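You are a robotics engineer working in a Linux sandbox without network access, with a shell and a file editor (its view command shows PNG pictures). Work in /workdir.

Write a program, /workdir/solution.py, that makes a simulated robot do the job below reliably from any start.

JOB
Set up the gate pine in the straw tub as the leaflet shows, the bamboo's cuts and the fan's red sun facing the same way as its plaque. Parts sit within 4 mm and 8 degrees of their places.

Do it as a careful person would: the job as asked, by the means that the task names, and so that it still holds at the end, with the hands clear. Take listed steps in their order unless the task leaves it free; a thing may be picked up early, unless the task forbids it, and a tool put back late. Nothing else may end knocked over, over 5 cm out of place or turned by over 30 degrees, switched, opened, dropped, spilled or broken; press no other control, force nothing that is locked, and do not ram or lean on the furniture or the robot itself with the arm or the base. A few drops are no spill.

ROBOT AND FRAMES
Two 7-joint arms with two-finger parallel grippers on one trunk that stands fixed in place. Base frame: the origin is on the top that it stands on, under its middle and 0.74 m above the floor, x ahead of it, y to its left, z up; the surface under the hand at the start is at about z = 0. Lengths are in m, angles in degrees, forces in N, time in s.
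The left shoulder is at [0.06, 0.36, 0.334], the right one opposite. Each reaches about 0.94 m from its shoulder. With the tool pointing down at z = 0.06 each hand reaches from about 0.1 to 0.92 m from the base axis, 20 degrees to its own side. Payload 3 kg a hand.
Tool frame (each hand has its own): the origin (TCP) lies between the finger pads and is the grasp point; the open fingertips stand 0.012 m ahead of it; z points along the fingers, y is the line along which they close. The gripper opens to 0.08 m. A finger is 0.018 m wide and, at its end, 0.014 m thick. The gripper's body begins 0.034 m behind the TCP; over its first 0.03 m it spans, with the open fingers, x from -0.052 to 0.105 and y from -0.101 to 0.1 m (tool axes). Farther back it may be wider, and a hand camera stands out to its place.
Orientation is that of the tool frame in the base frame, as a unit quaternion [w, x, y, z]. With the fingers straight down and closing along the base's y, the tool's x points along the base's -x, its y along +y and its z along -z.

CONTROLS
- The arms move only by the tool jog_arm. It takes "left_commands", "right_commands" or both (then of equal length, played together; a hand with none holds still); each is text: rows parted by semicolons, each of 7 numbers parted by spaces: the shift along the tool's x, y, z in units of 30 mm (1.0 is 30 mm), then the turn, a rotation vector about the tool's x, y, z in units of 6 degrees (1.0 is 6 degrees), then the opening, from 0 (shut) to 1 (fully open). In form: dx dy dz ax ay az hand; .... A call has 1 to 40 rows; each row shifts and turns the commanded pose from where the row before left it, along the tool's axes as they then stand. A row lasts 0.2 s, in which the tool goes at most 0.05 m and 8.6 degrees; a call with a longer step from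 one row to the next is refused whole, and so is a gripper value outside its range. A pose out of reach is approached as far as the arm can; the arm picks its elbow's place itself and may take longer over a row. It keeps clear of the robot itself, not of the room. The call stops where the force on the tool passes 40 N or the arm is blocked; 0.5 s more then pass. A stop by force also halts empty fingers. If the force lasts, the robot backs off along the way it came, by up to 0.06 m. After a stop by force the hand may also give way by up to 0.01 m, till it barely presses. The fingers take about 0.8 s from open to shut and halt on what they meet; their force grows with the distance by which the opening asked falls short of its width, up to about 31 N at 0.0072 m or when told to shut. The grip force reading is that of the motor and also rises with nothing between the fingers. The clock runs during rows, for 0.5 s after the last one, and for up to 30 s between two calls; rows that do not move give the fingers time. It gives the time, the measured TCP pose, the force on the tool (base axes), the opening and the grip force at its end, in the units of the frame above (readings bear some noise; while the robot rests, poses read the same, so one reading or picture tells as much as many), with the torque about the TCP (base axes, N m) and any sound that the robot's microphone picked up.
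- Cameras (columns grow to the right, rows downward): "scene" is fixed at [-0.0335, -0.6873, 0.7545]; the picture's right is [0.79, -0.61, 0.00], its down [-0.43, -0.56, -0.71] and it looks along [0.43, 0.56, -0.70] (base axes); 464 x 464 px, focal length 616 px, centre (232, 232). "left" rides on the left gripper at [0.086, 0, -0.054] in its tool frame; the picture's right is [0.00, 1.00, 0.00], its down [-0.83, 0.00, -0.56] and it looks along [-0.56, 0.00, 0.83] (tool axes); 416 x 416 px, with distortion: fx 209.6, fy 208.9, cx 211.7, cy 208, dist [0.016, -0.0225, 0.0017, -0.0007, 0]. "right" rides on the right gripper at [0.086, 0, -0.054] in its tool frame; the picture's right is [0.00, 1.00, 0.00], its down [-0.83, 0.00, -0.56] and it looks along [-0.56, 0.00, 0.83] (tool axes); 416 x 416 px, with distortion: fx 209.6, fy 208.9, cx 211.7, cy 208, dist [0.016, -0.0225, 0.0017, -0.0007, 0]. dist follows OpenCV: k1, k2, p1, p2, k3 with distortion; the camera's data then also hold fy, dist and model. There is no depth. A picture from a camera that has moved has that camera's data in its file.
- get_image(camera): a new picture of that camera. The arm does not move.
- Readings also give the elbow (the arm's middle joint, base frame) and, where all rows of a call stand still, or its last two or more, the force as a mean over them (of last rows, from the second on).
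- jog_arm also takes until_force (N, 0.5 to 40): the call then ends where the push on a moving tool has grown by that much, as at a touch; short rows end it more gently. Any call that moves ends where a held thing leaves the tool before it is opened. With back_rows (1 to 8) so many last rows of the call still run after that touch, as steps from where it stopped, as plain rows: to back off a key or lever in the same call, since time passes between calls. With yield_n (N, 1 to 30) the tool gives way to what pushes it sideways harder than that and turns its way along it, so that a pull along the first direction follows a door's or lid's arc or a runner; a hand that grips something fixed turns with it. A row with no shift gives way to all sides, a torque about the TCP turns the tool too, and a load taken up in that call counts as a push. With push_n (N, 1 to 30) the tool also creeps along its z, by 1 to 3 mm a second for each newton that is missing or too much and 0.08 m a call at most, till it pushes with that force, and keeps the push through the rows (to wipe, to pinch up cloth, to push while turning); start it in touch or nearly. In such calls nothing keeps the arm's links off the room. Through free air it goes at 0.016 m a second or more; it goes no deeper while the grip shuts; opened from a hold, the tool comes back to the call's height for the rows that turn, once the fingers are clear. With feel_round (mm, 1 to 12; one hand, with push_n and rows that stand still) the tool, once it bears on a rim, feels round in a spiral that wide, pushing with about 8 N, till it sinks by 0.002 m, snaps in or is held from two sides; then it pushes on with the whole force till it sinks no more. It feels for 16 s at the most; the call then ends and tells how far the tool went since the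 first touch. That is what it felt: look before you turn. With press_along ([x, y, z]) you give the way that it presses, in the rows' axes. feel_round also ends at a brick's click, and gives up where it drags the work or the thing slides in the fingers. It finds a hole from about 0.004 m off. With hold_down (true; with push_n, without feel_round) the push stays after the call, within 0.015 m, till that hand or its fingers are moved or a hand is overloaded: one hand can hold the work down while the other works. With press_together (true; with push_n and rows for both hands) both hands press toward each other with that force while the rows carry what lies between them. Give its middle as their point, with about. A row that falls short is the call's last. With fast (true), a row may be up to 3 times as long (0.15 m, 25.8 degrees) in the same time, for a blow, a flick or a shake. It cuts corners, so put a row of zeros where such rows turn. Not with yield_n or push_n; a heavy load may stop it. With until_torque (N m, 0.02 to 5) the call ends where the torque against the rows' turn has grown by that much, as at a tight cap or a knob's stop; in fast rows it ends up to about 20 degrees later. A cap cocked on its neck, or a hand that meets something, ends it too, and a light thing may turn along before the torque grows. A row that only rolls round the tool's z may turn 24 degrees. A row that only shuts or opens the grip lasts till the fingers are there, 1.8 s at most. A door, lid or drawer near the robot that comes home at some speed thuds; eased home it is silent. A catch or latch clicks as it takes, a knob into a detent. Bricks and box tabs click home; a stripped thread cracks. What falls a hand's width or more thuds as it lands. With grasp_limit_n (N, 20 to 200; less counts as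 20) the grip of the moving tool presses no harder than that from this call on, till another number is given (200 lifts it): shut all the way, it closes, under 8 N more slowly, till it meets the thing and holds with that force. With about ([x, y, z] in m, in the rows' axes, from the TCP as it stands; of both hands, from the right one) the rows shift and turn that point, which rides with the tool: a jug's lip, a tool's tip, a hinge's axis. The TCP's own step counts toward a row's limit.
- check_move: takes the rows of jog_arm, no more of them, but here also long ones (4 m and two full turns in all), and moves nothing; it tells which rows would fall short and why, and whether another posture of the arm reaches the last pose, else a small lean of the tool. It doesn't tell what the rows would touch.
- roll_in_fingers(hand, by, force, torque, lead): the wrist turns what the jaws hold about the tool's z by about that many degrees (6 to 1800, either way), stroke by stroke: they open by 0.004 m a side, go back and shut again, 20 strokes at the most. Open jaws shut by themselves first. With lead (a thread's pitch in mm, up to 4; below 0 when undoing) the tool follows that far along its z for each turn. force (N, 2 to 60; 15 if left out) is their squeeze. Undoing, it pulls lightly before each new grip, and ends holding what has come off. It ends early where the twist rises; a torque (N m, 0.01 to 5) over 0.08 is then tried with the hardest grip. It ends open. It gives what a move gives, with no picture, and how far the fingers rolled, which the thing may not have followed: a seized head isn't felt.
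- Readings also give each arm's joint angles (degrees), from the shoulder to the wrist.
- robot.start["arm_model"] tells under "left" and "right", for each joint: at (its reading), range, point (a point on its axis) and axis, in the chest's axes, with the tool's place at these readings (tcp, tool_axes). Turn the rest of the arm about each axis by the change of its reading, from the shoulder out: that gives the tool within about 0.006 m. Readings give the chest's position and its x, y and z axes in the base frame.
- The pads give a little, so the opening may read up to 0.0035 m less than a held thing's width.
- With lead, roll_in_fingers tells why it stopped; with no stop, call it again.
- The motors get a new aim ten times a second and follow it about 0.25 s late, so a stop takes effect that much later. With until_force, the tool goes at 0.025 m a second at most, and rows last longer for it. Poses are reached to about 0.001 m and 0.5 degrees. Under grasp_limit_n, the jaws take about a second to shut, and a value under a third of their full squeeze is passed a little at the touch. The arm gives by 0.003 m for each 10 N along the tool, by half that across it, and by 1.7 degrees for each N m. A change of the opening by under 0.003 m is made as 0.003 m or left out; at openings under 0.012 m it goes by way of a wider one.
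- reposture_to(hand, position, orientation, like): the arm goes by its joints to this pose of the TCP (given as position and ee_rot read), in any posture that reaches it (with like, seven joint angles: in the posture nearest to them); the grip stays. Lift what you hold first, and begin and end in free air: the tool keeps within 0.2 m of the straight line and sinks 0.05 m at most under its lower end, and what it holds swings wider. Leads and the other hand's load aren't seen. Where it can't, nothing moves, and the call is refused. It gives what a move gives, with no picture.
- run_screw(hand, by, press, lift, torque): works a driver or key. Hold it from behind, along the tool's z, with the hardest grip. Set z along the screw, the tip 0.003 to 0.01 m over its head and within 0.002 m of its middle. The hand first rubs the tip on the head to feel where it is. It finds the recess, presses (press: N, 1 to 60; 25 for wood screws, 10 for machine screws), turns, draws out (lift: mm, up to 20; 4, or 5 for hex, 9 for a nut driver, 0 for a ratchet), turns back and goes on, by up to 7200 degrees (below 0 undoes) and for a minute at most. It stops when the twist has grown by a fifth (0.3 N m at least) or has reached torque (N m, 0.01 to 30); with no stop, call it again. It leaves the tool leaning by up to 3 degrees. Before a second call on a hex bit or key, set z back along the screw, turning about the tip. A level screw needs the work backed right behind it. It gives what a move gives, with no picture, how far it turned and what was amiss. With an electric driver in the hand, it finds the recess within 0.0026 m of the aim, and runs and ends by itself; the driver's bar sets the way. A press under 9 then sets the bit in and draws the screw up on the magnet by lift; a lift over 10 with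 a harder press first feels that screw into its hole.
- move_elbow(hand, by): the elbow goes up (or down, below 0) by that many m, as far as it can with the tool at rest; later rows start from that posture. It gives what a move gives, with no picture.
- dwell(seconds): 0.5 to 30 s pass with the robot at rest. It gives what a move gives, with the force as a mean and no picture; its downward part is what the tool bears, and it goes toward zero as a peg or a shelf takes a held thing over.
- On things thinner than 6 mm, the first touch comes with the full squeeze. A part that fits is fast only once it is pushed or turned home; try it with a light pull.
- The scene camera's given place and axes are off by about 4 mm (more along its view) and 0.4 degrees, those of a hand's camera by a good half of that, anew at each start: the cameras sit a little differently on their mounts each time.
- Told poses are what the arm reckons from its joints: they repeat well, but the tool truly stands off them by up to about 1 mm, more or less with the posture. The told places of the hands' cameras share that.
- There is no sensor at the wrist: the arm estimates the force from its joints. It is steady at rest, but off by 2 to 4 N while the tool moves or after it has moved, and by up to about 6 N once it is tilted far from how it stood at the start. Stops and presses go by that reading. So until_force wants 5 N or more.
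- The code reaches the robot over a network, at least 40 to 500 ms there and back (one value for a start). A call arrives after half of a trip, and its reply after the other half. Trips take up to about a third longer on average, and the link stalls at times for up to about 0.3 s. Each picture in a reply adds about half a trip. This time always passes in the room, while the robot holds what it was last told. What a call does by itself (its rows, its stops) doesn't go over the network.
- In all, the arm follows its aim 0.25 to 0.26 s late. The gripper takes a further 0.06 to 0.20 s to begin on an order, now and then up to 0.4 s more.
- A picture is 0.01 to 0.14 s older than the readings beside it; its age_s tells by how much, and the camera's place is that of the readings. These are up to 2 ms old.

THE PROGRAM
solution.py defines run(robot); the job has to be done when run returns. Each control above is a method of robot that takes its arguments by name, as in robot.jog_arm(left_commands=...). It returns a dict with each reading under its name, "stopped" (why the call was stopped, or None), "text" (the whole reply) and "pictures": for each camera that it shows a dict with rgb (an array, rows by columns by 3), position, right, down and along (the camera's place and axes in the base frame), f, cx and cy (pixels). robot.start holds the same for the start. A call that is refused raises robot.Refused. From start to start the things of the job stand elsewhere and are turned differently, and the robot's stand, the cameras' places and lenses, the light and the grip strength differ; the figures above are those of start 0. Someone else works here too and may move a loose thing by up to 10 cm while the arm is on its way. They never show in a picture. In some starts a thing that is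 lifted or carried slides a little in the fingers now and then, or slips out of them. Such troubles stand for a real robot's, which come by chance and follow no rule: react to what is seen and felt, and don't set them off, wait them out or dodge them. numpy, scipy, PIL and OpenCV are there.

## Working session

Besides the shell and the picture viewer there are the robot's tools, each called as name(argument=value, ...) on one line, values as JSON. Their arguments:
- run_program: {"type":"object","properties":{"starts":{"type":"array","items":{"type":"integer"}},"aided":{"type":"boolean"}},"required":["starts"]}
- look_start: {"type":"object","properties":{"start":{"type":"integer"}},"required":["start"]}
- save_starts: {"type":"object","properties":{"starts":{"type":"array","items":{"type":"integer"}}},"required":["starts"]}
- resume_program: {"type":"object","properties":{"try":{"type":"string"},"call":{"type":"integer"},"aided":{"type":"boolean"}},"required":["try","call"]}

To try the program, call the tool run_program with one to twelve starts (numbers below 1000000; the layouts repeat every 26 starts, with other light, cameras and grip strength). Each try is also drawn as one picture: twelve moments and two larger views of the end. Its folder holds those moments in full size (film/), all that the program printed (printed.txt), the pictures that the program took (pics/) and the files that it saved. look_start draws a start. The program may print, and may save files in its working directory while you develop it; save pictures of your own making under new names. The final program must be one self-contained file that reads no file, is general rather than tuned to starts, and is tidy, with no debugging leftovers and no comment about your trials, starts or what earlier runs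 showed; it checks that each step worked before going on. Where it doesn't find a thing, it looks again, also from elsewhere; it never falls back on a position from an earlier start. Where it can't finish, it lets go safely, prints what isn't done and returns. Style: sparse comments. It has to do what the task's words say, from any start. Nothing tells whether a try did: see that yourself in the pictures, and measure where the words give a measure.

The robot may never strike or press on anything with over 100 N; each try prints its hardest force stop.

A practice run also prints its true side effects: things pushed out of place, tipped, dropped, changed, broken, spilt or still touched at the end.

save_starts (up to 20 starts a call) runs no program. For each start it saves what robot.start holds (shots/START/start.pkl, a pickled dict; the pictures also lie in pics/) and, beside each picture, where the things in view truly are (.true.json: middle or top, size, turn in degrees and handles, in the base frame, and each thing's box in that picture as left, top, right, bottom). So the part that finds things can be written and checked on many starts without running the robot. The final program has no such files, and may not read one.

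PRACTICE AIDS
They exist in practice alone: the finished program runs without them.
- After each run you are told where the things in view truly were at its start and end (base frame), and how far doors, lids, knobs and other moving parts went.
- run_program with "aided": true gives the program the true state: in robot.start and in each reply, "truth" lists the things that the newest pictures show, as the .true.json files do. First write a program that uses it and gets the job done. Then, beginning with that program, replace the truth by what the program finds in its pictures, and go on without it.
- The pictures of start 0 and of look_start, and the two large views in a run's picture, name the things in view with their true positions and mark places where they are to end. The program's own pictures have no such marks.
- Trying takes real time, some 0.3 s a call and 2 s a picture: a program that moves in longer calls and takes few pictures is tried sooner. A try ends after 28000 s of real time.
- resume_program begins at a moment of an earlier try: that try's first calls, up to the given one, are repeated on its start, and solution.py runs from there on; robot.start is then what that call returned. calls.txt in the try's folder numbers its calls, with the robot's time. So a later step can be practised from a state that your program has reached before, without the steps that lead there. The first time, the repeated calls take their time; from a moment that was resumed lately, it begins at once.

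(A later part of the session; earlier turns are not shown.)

View /workdir/view/scenes0.png

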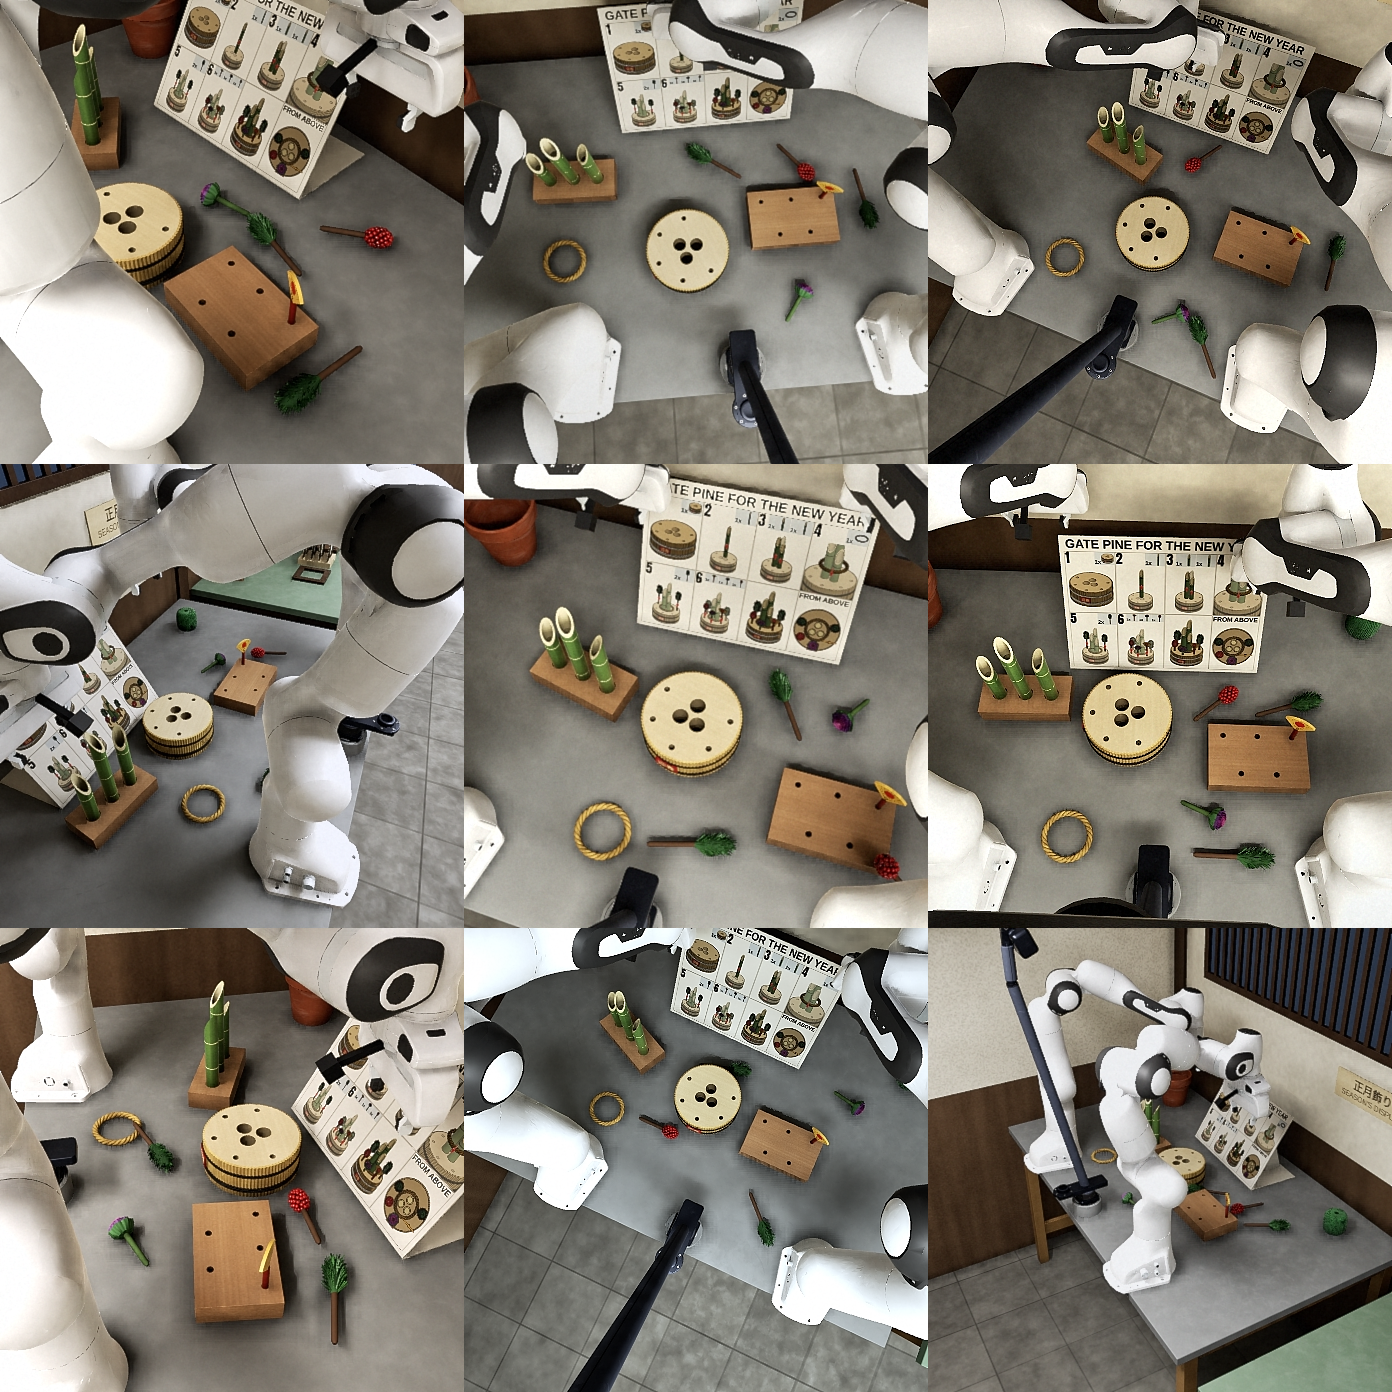

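View /workdir/view/scenes1.png

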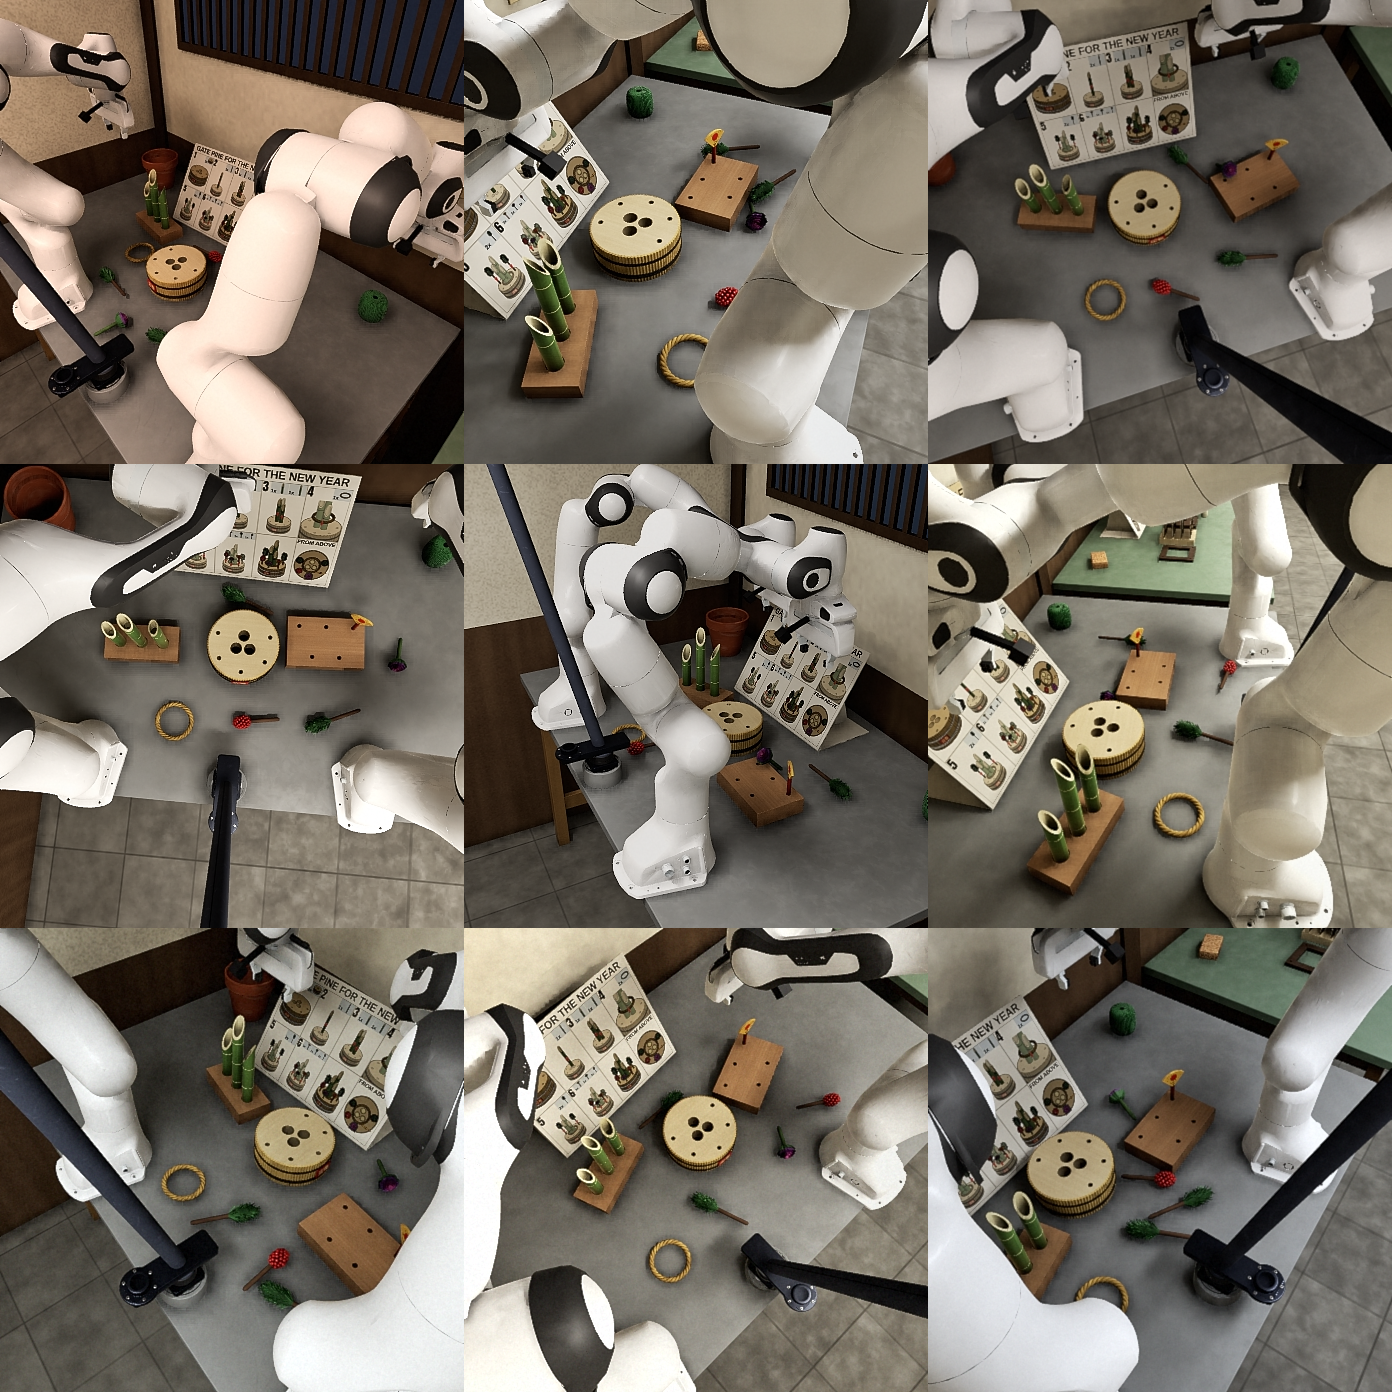

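View /workdir/view/scenes2.png

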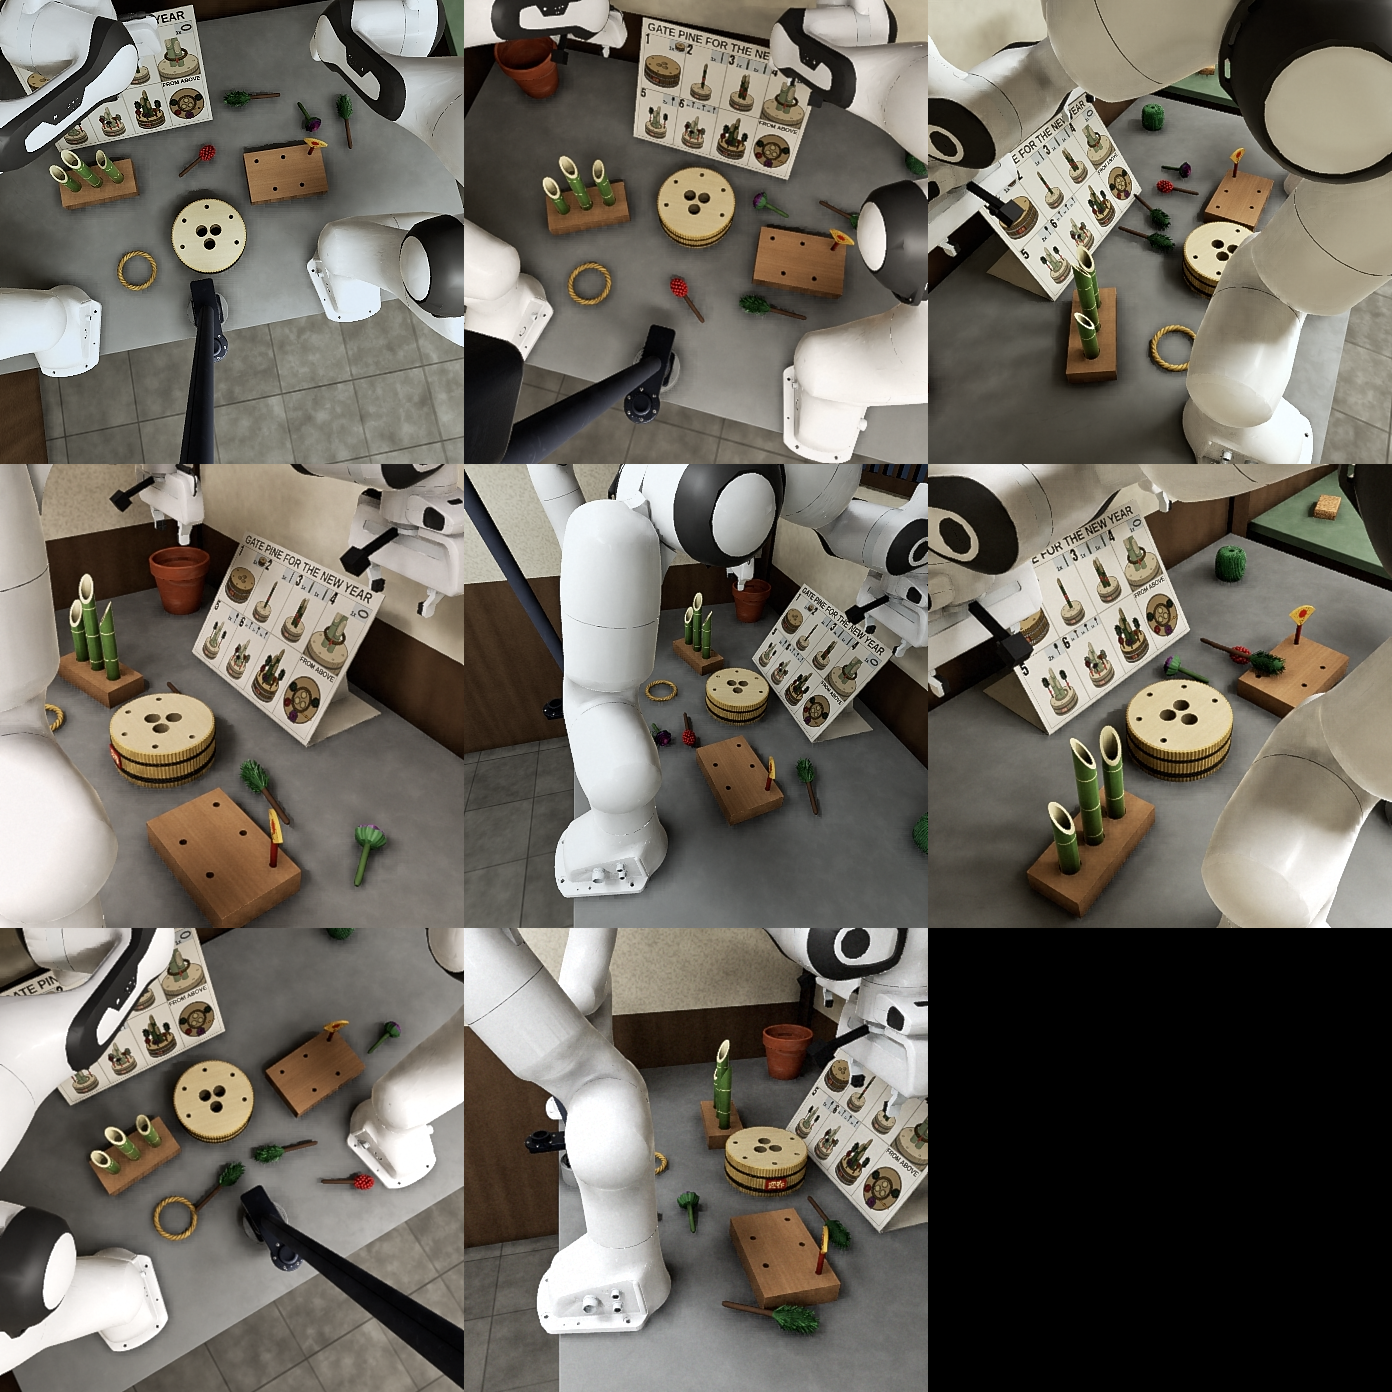

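```bash
cd /workdir; python3 - <<'E'
import json
for s in range(26):
    th={}
    for c in ['scene','left','right']:
        for t in json.load(open(f'shots/{s}/pics/000_{c}.true.json'))['things']:
            th[(t['name'],tuple(t['centre']))]=t
    o=[]
    for k,t in sorted(th.items()):
        n=t['name']
        if 'bamboo' in n or 'pot' in n or 'twine' in n: continue
        sh={'berry sprig':'B','gold fan':'F','leaflet':'L','ornamental cabbage':'C','pine sprig':'P','pole stand':'PS','sprig stand':'SS','straw rope ring':'R','straw tub':'T'}.get(n,n)
        c=t['centre']
        o.append(f"{sh}({c[0]*100:.0f},{c[1]*100:.0f},{t['yaw']:.0f}"+(f",t{t['tilt']}" if t['tilt'] not in (0,90) and not(sh=='C' and t['tilt']==77) or (sh in 'BPC' and t['tilt']==0) or (sh in('F','R') and t['tilt']!=0) else '')+")")
    print(s,' '.join(o))
E
```

```text
0 B(58,-24,39) F(36,-32,-115) L(65,12,-84) C(46,-4,-151) P(34,-40,-90) P(45,-17,171) PS(37,28,-122) SS(32,-25,-90) T(26,-3,-76)
1 B(46,-18,-51) F(36,-22,-115) L(68,3,-89) C(12,-14,52) P(36,-33,-82) P(48,2,144) PS(45,35,-91) SS(32,-15,-90) R(26,39,16) T(26,10,-158)
2 B(51,-3,57) F(36,-32,-115) L(69,2,-90) C(8,-10,35) P(4,-21,130) P(36,-44,92) PS(44,17,-104) SS(32,-25,-90) R(12,20,85) T(25,2,-171)
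3 B(32,-30,111) F(36,-17,-115) L(65,25,-91) C(46,-16,-24) P(14,16,180) PS(44,41,-101) SS(32,-10,-90) R(26,32,-97) T(42,15,101)
4 B(20,-39,-53,t52) F(31,-34,-113) L(67,-0,-86) C(49,-27,-117) P(15,-5,17) P(46,-14,122) PS(39,25,-102) R(13,11,-10) T(36,2,-102)
5 B(39,-12,41) F(31,-27,-115) L(57,-0,-89) C(16,-9,-23) P(7,-15,-1) P(39,-28,19) PS(39,29,-89) SS(27,-20,-90) R(10,17,-175) T(34,7,-178)
6 B(45,-15,-176) F(34,-29,-122) L(64,-3,-80) C(15,-15,-156) P(20,8,22) P(44,-31,162) PS(37,28,-112) SS(31,-22,-97) R(14,16,25) T(38,1,-91)
7 B(23,19,0) F(36,-22,-115) L(66,10,-91) C(52,-27,-15) P(11,-18,-45) P(46,8,17) PS(43,37,-116) SS(32,-15,-90) R(22,34,-62) T(35,9,-90)
8 B(47,-28,-103) F(36,-32,-115) L(66,1,-93) C(15,-7,-164) P(40,-14,-134) P(47,-40,60) PS(39,26,-89) SS(32,-25,-90) R(19,27,26) T(38,1,108)
9 B(48,21,11) C(9,15,79) P(18,30,178) P(18,-1,-154) PS(46,46,-95) R(32,38,-89) T(34,18,-92)
10 B(16,11,127) F(36,-22,-115) L(66,12,-86) C(22,-11,-149) P(21,-23,154) P(35,-32,120) PS(42,33,-66) SS(32,-15,-90) R(21,27,-132) T(42,7,-1)
11 B(13,1,143) F(40,-35,-104) L(65,1,-92) C(41,-22,-94,t43) P(16,-19,167) P(46,-14,115) PS(42,23,-111) SS(35,-28,-79) R(17,18,125) T(36,2,-87)
12 B(16,-6,-170) F(43,-29,-112) L(64,-2,-91) C(38,-42,-102) P(19,-26,-156) P(48,-1,159) PS(34,25,-87) SS(38,-22,-87) R(15,15,103) T(35,-1,-90)
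13 B(15,6,-93) F(36,-32,-115) L(65,6,-86) C(40,-18,124,t43) P(50,-30,4) PS(41,25,-65) SS(32,-25,-90) R(13,15,-30) T(38,1,-95)
14 B(11,-20,-13) F(36,-22,-115) L(65,8,-94) C(40,-9,174) P(15,4,74) P(43,-33,-91) PS(37,33,-106) R(19,25,-35) T(38,10,95)
15 B(14,-8,96) F(36,-22,-115) L(62,23,-86) C(52,-6,-38) P(14,-17,-157) P(15,6,66) PS(40,35,-100) SS(32,-15,-90) R(13,20,-95) T(39,11,6)
16 B(21,-41,-29) F(46,-38,-90) L(66,-2,-84) C(20,-26,-119) P(18,-2,111) P(48,-9,1) PS(43,12,-68) SS(40,-33,-65) R(17,15,-102) T(35,-11,-90)
17 B(25,-11,-61) F(32,-32,-113) L(60,-1,-91) C(42,-26,72) P(15,-2,114) P(15,-10,-30) PS(32,20,-79) SS(28,-26,-88) R(16,16,116) T(38,-2,5)
18 B(39,-4,31) F(35,-33,-117) L(59,11,-88) C(46,-35,-78) P(42,-45,85) P(54,-22,175) PS(37,22,-88) SS(31,-26,-92) R(13,16,-94) T(18,-4,84)
19 B(16,-3,139) F(36,-32,-112) L(64,1,-94) C(44,-17,171) P(19,-22,180) P(46,-35,-17) PS(32,27,-64) SS(31,-26,-87) R(14,21,-127) T(38,1,93)
20 B(39,-17,97) F(26,-27,-114) L(58,7,-89) C(44,-26,-98) P(38,3,-89) P(42,-6,-117) PS(35,32,-60) R(19,27,99) T(18,4,-116)
21 F(35,-35,-111) L(67,9,-88) C(49,-38,126) P(44,-20,173) P(45,10,0) PS(34,28,-75) SS(31,-28,-86) R(18,21,13) T(35,-1,-90)
22 B(24,-7,-6) F(37,-33,-108) L(65,2,-89) C(17,-6,8) P(48,-32,163) PS(37,28,-72) SS(32,-26,-83) R(21,12,-89) T(42,1,161)
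23 B(48,-14,-85) F(36,-22,-115) L(68,6,-89) C(49,-3,112) P(40,-10,100) PS(34,38,-81) SS(32,-15,-90) T(39,12,88)
24 B(-2,-21,-31) F(30,-35,-109) L(56,5,-92) C(24,-48,17) P(12,-13,164) P(12,5,16) PS(28,18,-85) SS(25,-29,-84) R(11,17,-64) T(30,-4,77)
25 F(37,-44,-116) L(63,-12,-86) C(20,-21,171) P(27,-48,61) P(46,-30,3) PS(36,13,-98) SS(33,-37,-91) R(14,0,82) T(40,-10,-6)
```

```bash
cd /workdir; cat > tools/base.py <<'E'
import numpy as np, pickle, time
from PIL import Image
from scipy.spatial.transform import Rotation as Rot

def qR(q): return Rot.from_quat([q[1],q[2],q[3],q[0]]).as_matrix()
def Rq(R):
    q=Rot.from_matrix(R).as_quat(); return [float(q[3]),float(q[0]),float(q[1]),float(q[2])]
def unit(v):
    v=np.asarray(v,float); return v/np.linalg.norm(v)
def Rz(a): return Rot.from_euler('z',a,degrees=True).as_matrix()
def Ry(a): return Rot.from_euler('y',a,degrees=True).as_matrix()
def Rx(a): return Rot.from_euler('x',a,degrees=True).as_matrix()
DOWN=np.diag([-1.,1,-1])
CAMP=np.array([.086,0,-.054])
class Bot:
    def __init__(s,robot):
        s.r=robot; s.last=robot.start; s.grip={'left':1.,'right':1.}; s.n=0
    def pose(s,h): return np.array(s.last[h+'_position']),qR(s.last[h+'_ee_rot'])
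    def rows(s,h,p,R,step=.04,turn=7.5,g=None):
        p0,R0=s.pose(h); rv=Rot.from_matrix(R0.T@R).as_rotvec()
        n=int(max(1,np.ceil(np.linalg.norm(p-p0)/step),np.ceil(np.degrees(np.linalg.norm(rv))/turn)))
        out=[]
        for i in range(n):
            Ri=R0@Rot.from_rotvec(rv*i/n).as_matrix()
            out.append(list(Ri.T@(p-p0)/n/.03)+list(np.degrees(rv)/n/6)+[s.grip[h] if g is None else g])
        return out
    def jog(s,h,rows,**k):
        t=time.time()
        s.last=s.r.jog_arm(**{h+'_commands':';'.join(' '.join('%.5f'%v for v in r) for r in rows)},**k)
        return s.last
    def move(s,h,p,R,step=.04,turn=7.5,**k):
        p=np.array(p,float)
        rows=s.rows(h,p,R,step,turn)
        for i in range(0,len(rows),40): s.jog(h,rows[i:i+40],**k)
        q,Q=s.pose(h)
        print(h,'err',np.round((q-p)*1000,1),round(np.degrees(Rot.from_matrix(Q.T@R).magnitude()),2),s.last['stopped'],s.last[h+'_joint angles'],list(s.last.get('pictures',{})), 'F',s.last[h+'_force'],'t',s.last['time_s'])
    def look(s,h,c,tgt,up,**k):
        a=unit(np.array(tgt)-np.array(c)); d=-np.array(up,float); d=unit(d-a*(d@a)); r=np.cross(d,a)
        C=np.c_[r,d,a]; T=np.c_[[0,1,0],unit([-.827,0,-.562]),unit([-.562,0,.827])]
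        R=C@T.T
        s.move(h,np.array(c)-R@CAMP,R,**k)
    def snap(s,cam,name=None):
        r=s.r.get_image(camera=cam); p=r['pictures'][cam]; s.n+=1
        pickle.dump({'pic':p,'truth':r.get('truth'),'read':{k:v for k,v in r.items() if k not in('pictures','truth')}},open('%s_%02d.pkl'%(name or cam,s.n),'wb'))
        return p
E
cat tools/base.py > solution.py; cat >> solution.py <<'E'

def run(robot):
    b=Bot(robot)
    print(robot.start.get('truth'))
    L=[t for t in robot.start['truth'] if t['name']=='leaflet'][0] if isinstance(robot.start['truth'],list) else None
    c=np.array(L['centre'])
    b.move('left',[.45,.45,.4],DOWN)
    print(b.last['text'])
    b.move('right',[.40,-.1,.4],DOWN)
    n=unit([-.87,0,.5]); up=unit([.5,0,.87]); f=c+[-.03,0,0]
    b.look('right',f+n*.27,f,-up); b.snap('right')
    for dy in (-.15,-.05,.05,.15):
        for dz in (.05,-.055):
            g=f+[0,dy,0]+up*dz
            b.look('right',g+n*.15+up*.03,g+up*.03,-up); b.snap('right')
    b.move('right',[.40,-.1,.4],DOWN)
E
```

```text
(no output)
```

run_program(starts=[2], aided=true)

```text
start 2: the program ran to its end; ended at 27 s after 21 calls; force stops 0; side effects: none; picture: runs/004_start2/film.png
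truly, at the start (base frame, m): straw tub middle [0.25, 0.015, 0.038], turned -171.0 degrees; tall bamboo pole middle [0.443, 0.173, 0.125], turned -69.0 degrees; medium bamboo pole middle [0.43, 0.12, 0.108], turned -144.0 degrees; short bamboo pole middle [0.457, 0.226, 0.09], turned -84.0 degrees; straw rope ring middle [0.117, 0.204, 0.007], turned 85.0 degrees; pine sprig middle [0.042, -0.206, 0.019], turned 130.0 degrees; pine sprig middle [0.359, -0.439, 0.019], turned 92.0 degrees; berry sprig middle [0.509, -0.033, 0.018], turned 57.0 degrees; ornamental cabbage middle [0.077, -0.105, 0.014], turned 35.0 degrees; gold fan middle [0.36, -0.32, 0.069], turned -115.0 degrees; leaflet middle [0.687, 0.016, 0.133], turned -90.0 degrees; sprig stand middle [0.32, -0.25, 0.021], turned -90.0 degrees; pole stand middle [0.443, 0.173, 0.02], turned -104.0 degrees; twine ball middle [0.66, -0.51, 0.035], turned -90.0 degrees
truly, at the end (base frame, m): straw tub middle [0.25, 0.015, 0.038], turned -171.0 degrees; tall bamboo pole middle [0.443, 0.173, 0.125], turned -69.0 degrees; medium bamboo pole middle [0.43, 0.12, 0.108], turned -144.0 degrees; short bamboo pole middle [0.457, 0.226, 0.09], turned -84.0 degrees; straw rope ring middle [0.117, 0.204, 0.007], turned 85.0 degrees; pine sprig middle [0.042, -0.206, 0.019], turned 130.0 degrees; pine sprig middle [0.359, -0.439, 0.019], turned 92.0 degrees; berry sprig middle [0.509, -0.033, 0.018], turned 57.0 degrees; ornamental cabbage middle [0.077, -0.105, 0.014], turned 35.0 degrees; gold fan middle [0.36, -0.32, 0.069], turned -115.0 degrees; clay flower pot middle [0.66, 0.53, 0.07], turned -90.0 degrees; sprig stand middle [0.32, -0.25, 0.021], turned -90.0 degrees; leaflet middle [0.687, 0.016, 0.133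], turned -90.0 degrees
}, {'name': 'sprig stand', 'centre': [0.32, -0.25, 0.021], 'size': [0.2, 0.13, 0.042], 'yaw': -90.0, 'tilt': 0, 'foot_top_z': [0.0, 0.042]}, {'name': 'pole stand', 'centre': [0.443, 0.173, 0.02], 'size': [0.19, 0.09, 0.04], 'yaw': -104.0, 'tilt': 0, 'foot_top_z': [0.0, 0.04]}, {'name': 'twine ball', 'centre': [0.66, -0.51, 0.035], 'size': [0.073, 0.073, 0.07], 'yaw': -90.0, 'tilt': 0, 'foot_top_z': [0.0, 0.07]}]
left err [-0.1  0.2 -0.3] 0.11 None [4.7, -29.6, -15.1, 137.0, -7.7, 71.9, -6.2] [] F [1.0, 0.9, 1.9] t 2.8
time_s: 2.8
left_position: [0.4499, 0.4502, 0.3997]
left_ee_rot: [0.0, 0.0, 1.0, -0.001]
left_force: [1.0, 0.9, 1.9]
left_ft_torque: [-0.08, 0.07, -0.2]
left_gripper_width: 0.08
left_grasp_force: 0.0
left_joint angles: [4.7, -29.6, -15.1, 137.0, -7.7, 71.9, -6.2]
left_elbow: [-0.0252, 0.389, 0.648]
right_position: [0.5042, -0.2931, 0.2877]
right_ee_rot: [0.001, 0.002, 1.0, 0.003]
right_force: [1.7, 0.0, -0.9]
right_ft_torque: [0.0, 0.19, 0.0]
right_gripper_width: 0.08
right_grasp_force: 0.1
right_joint angles: [4.5, -13.8, 3.9, 140.9, 1.6, 52.8, 7.6]
right_elbow: [0.0639, -0.3541, 0.661]
left joints allow a turn about the tool's z of: [250.0, -190.0]
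chest position: [-0.0001, 0.0001, 0.334]
chest axes: [[1.0, 0.0001, 0.0], [-0.0001, 1.0, 0.0], [0.0, 0.0, 1.0]]
right err [-0.3  0.2  0. ] 0.41 None [15.3, -25.0, 19.2, 132.8, 8.6, 71.0, 30.2] [] F [1.5, 0.3, -0.1] t 5.0
right err [-0.6 -0.2 -1.6] 0.72 None [10.8, 8.4, 30.3, 126.6, -40.8, 32.6, 71.9] [] F [1.0, 0.5, 0.4] t 7.1
right err [-0.1 -1.6  0.7] 0.38 None [-2.3, 13.8, 23.3, 119.6, -32.7, 26.5, 46.1] [] F [-0.1, 0.1, 1.5] t 9.5
right err [-0.8  1.  -0.4] 0.38 None [5.0, 17.0, 14.5, 128.7, -51.4, 15.4, 66.1] [] F [0.3, 0.7, 2.6] t 11.5
right err [ 0.2 -0.2  0.8] 0.31 None [8.3, 21.0, 22.5, 108.6, -36.7, 33.8, 55.4] [] F [-0.7, -0.4, -0.4] t 13.5
right err [-0.   0.4 -0.8] 0.33 None [12.6, 23.4, 17.6, 118.4, -52.0, 23.6, 73.0] [] F [1.6, 2.9, 1.2] t 15.3
right err [0.9 0.3 0.8] 0.52 None [17.8, 31.0, 23.2, 92.9, -40.2, 43.5, 62.3] [] F [-1.3, -1.3, -1.4] t 17.3
right err [ 0.6 -0.6 -0.3] 0.73 None [20.9, 31.9, 19.5, 104.7, -51.8, 33.0, 77.1] [] F [0.6, -0.6, 0.4] t 19.2
right err [ 0.2  0.  -1.2] 0.56 None [28.2, 44.3, 23.1, 71.1, -41.8, 54.1, 63.8] [] F [-1.6, -1.2, 0.8] t 21.2
right err [0.3 0.5 1.4] 0.64 None [30.9, 42.7, 19.0, 85.9, -48.0, 42.7, 76.7] [] F [0.3, 1.9, 0.1] t 23.0
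right err [ 2.1 -1.3  0.9] 0.34 None [9.0, -25.9, 24.3, 132.5, 11.0, 71.4, 27.4] [] F [1.0, 0.1, -2.1] t 26.4
```

```bash
cd /workdir; ls runs/004_start2 runs/004_start2/*/; cat runs/004_start2/calls.txt | head; cat > tools/mos.py <<'E'
import sys
from PIL import Image
# mos.py out cols scale rot files...
out,cols,sc,rot=sys.argv[1],int(sys.argv[2]),float(sys.argv[3]),int(sys.argv[4]); fs=sys.argv[5:]
ims=[Image.open(f).convert('RGB').rotate(rot) for f in fs]
w=int(max(i.width for i in ims)*sc); h=int(max(i.height for i in ims)*sc)
W=Image.new('RGB',(w*cols,h*((len(ims)+cols-1)//cols)))
for k,i in enumerate(ims): W.paste(i.resize((int(i.width*sc),int(i.height*sc)),Image.LANCZOS),(k%cols*w,k//cols*h))
W.save(out)
E
python3 tools/mos.py view/a.png 3 1.1 180 $(ls runs/004_start2/pics/*right.png | tail -9)
```

```text
runs/004_start2:
calls.txt
film
film.png
pics
printed.txt
right_01.pkl
right_02.pkl
right_03.pkl
right_04.pkl
right_05.pkl
right_06.pkl
right_07.pkl
right_08.pkl
right_09.pkl
solution.py

runs/004_start2/film/:
00_0s.png
01_0s.png
02_5s.png
03_5s.png
04_12s.png
05_12s.png
06_17s.png
07_17s.png
08_23s.png
09_23s.png
10_27s.png
11_27s.png

runs/004_start2/pics/:
000_left.json
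000_left.png
000_right.json
000_right.png
000_scene.json
000_scene.png
005_right.json
005_right.png
007_right.json
007_right.png
010_right.json
010_right.png
012_right.json
012_right.png
014_right.json
014_right.png
017_right.json
017_right.png
019_right.json
019_right.png
021_right.json
021_right.png
024_right.json
024_right.png
1 2.8 s jog_arm
2 5.0 s jog_arm
3 7.1 s jog_arm
4 7.4 s get_image
5 9.5 s jog_arm
6 9.8 s get_image
7 11.5 s jog_arm
8 11.8 s get_image
9 13.5 s jog_arm
10 13.7 s get_image
```

View /workdir/view/a.png

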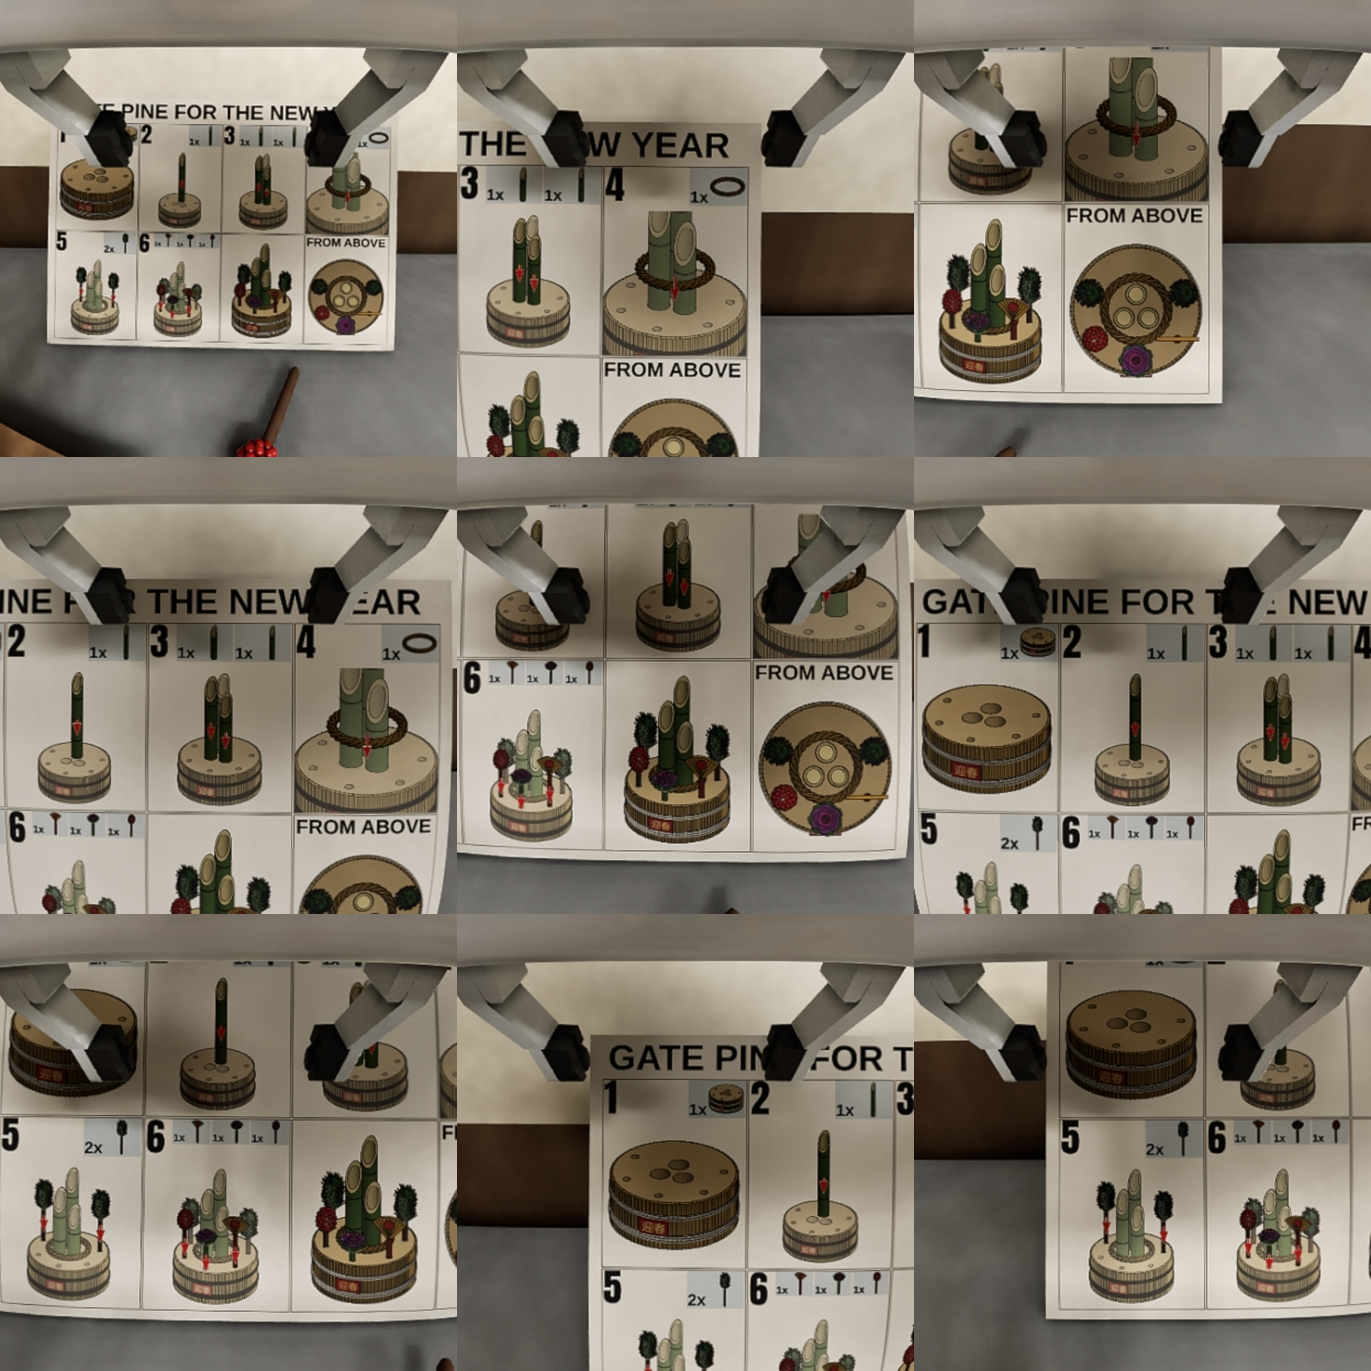

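```bash
cd /workdir; python3 - <<'E'
from PIL import Image
import glob
fs=sorted(glob.glob('runs/004_start2/pics/*right.png'))[1:]
I=[Image.open(f).rotate(180) for f in fs]
W=Image.new('RGB',(1500,1300))
W.paste(I[4].crop((0,175,416,365)).resize((1456,665),Image.LANCZOS),(0,0))
W.paste(I[3].crop((0,150,416,330)).resize((1456,630),Image.LANCZOS),(0,665))
W.save('view/a.png')
E
python3 - <<'E'
import json,pickle,numpy as np,cv2
from PIL import Image
# rectify the leaflet face from each start's pictures
def proj(p,X):
    d=X-p['position']; x=d@p['right']; y=d@p['down']; z=d@p['along']
    return np.stack([p['f']*x/z+p['cx'],p.get('fy',p['f'])*y/z+p['cy']],-1)
W=Image.new('RGB',(7*210,4*330))
for s in range(26):
    d=pickle.load(open(f'/workdir/shots/{s}/start.pkl','rb'))
    L=None
    for c in ['scene','left','right']:
        for t in json.load(open(f'/workdir/shots/{s}/pics/000_{c}.true.json'))['things']:
            if t['name']=='leaflet': L=t
    if L is None: continue
    a=np.radians(L['yaw']); ex=np.array([np.cos(a),np.sin(a),0]); ey=np.array([-np.sin(a),np.cos(a),0])
    c=np.array(L['centre']); c[2]=0
    u,v=np.meshgrid(np.linspace(0,.21,210),np.linspace(.165,0,165))
    X=c+ex*u[...,None]+ey*(-.0965+v*.5)[...,None]+np.array([0,0,1.])*(v*.866)[...,None]
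    for k,cam in enumerate(['scene','right']):
        p=d['pictures'][cam]; m=proj(p,X).astype('f4')
        W.paste(Image.fromarray(cv2.remap(p['rgb'],m[...,0],m[...,1],cv2.INTER_CUBIC)),(s%7*210,s//7*330+k*165))
W.save('/workdir/view/b.png')
E
```

```text
(no output)
```

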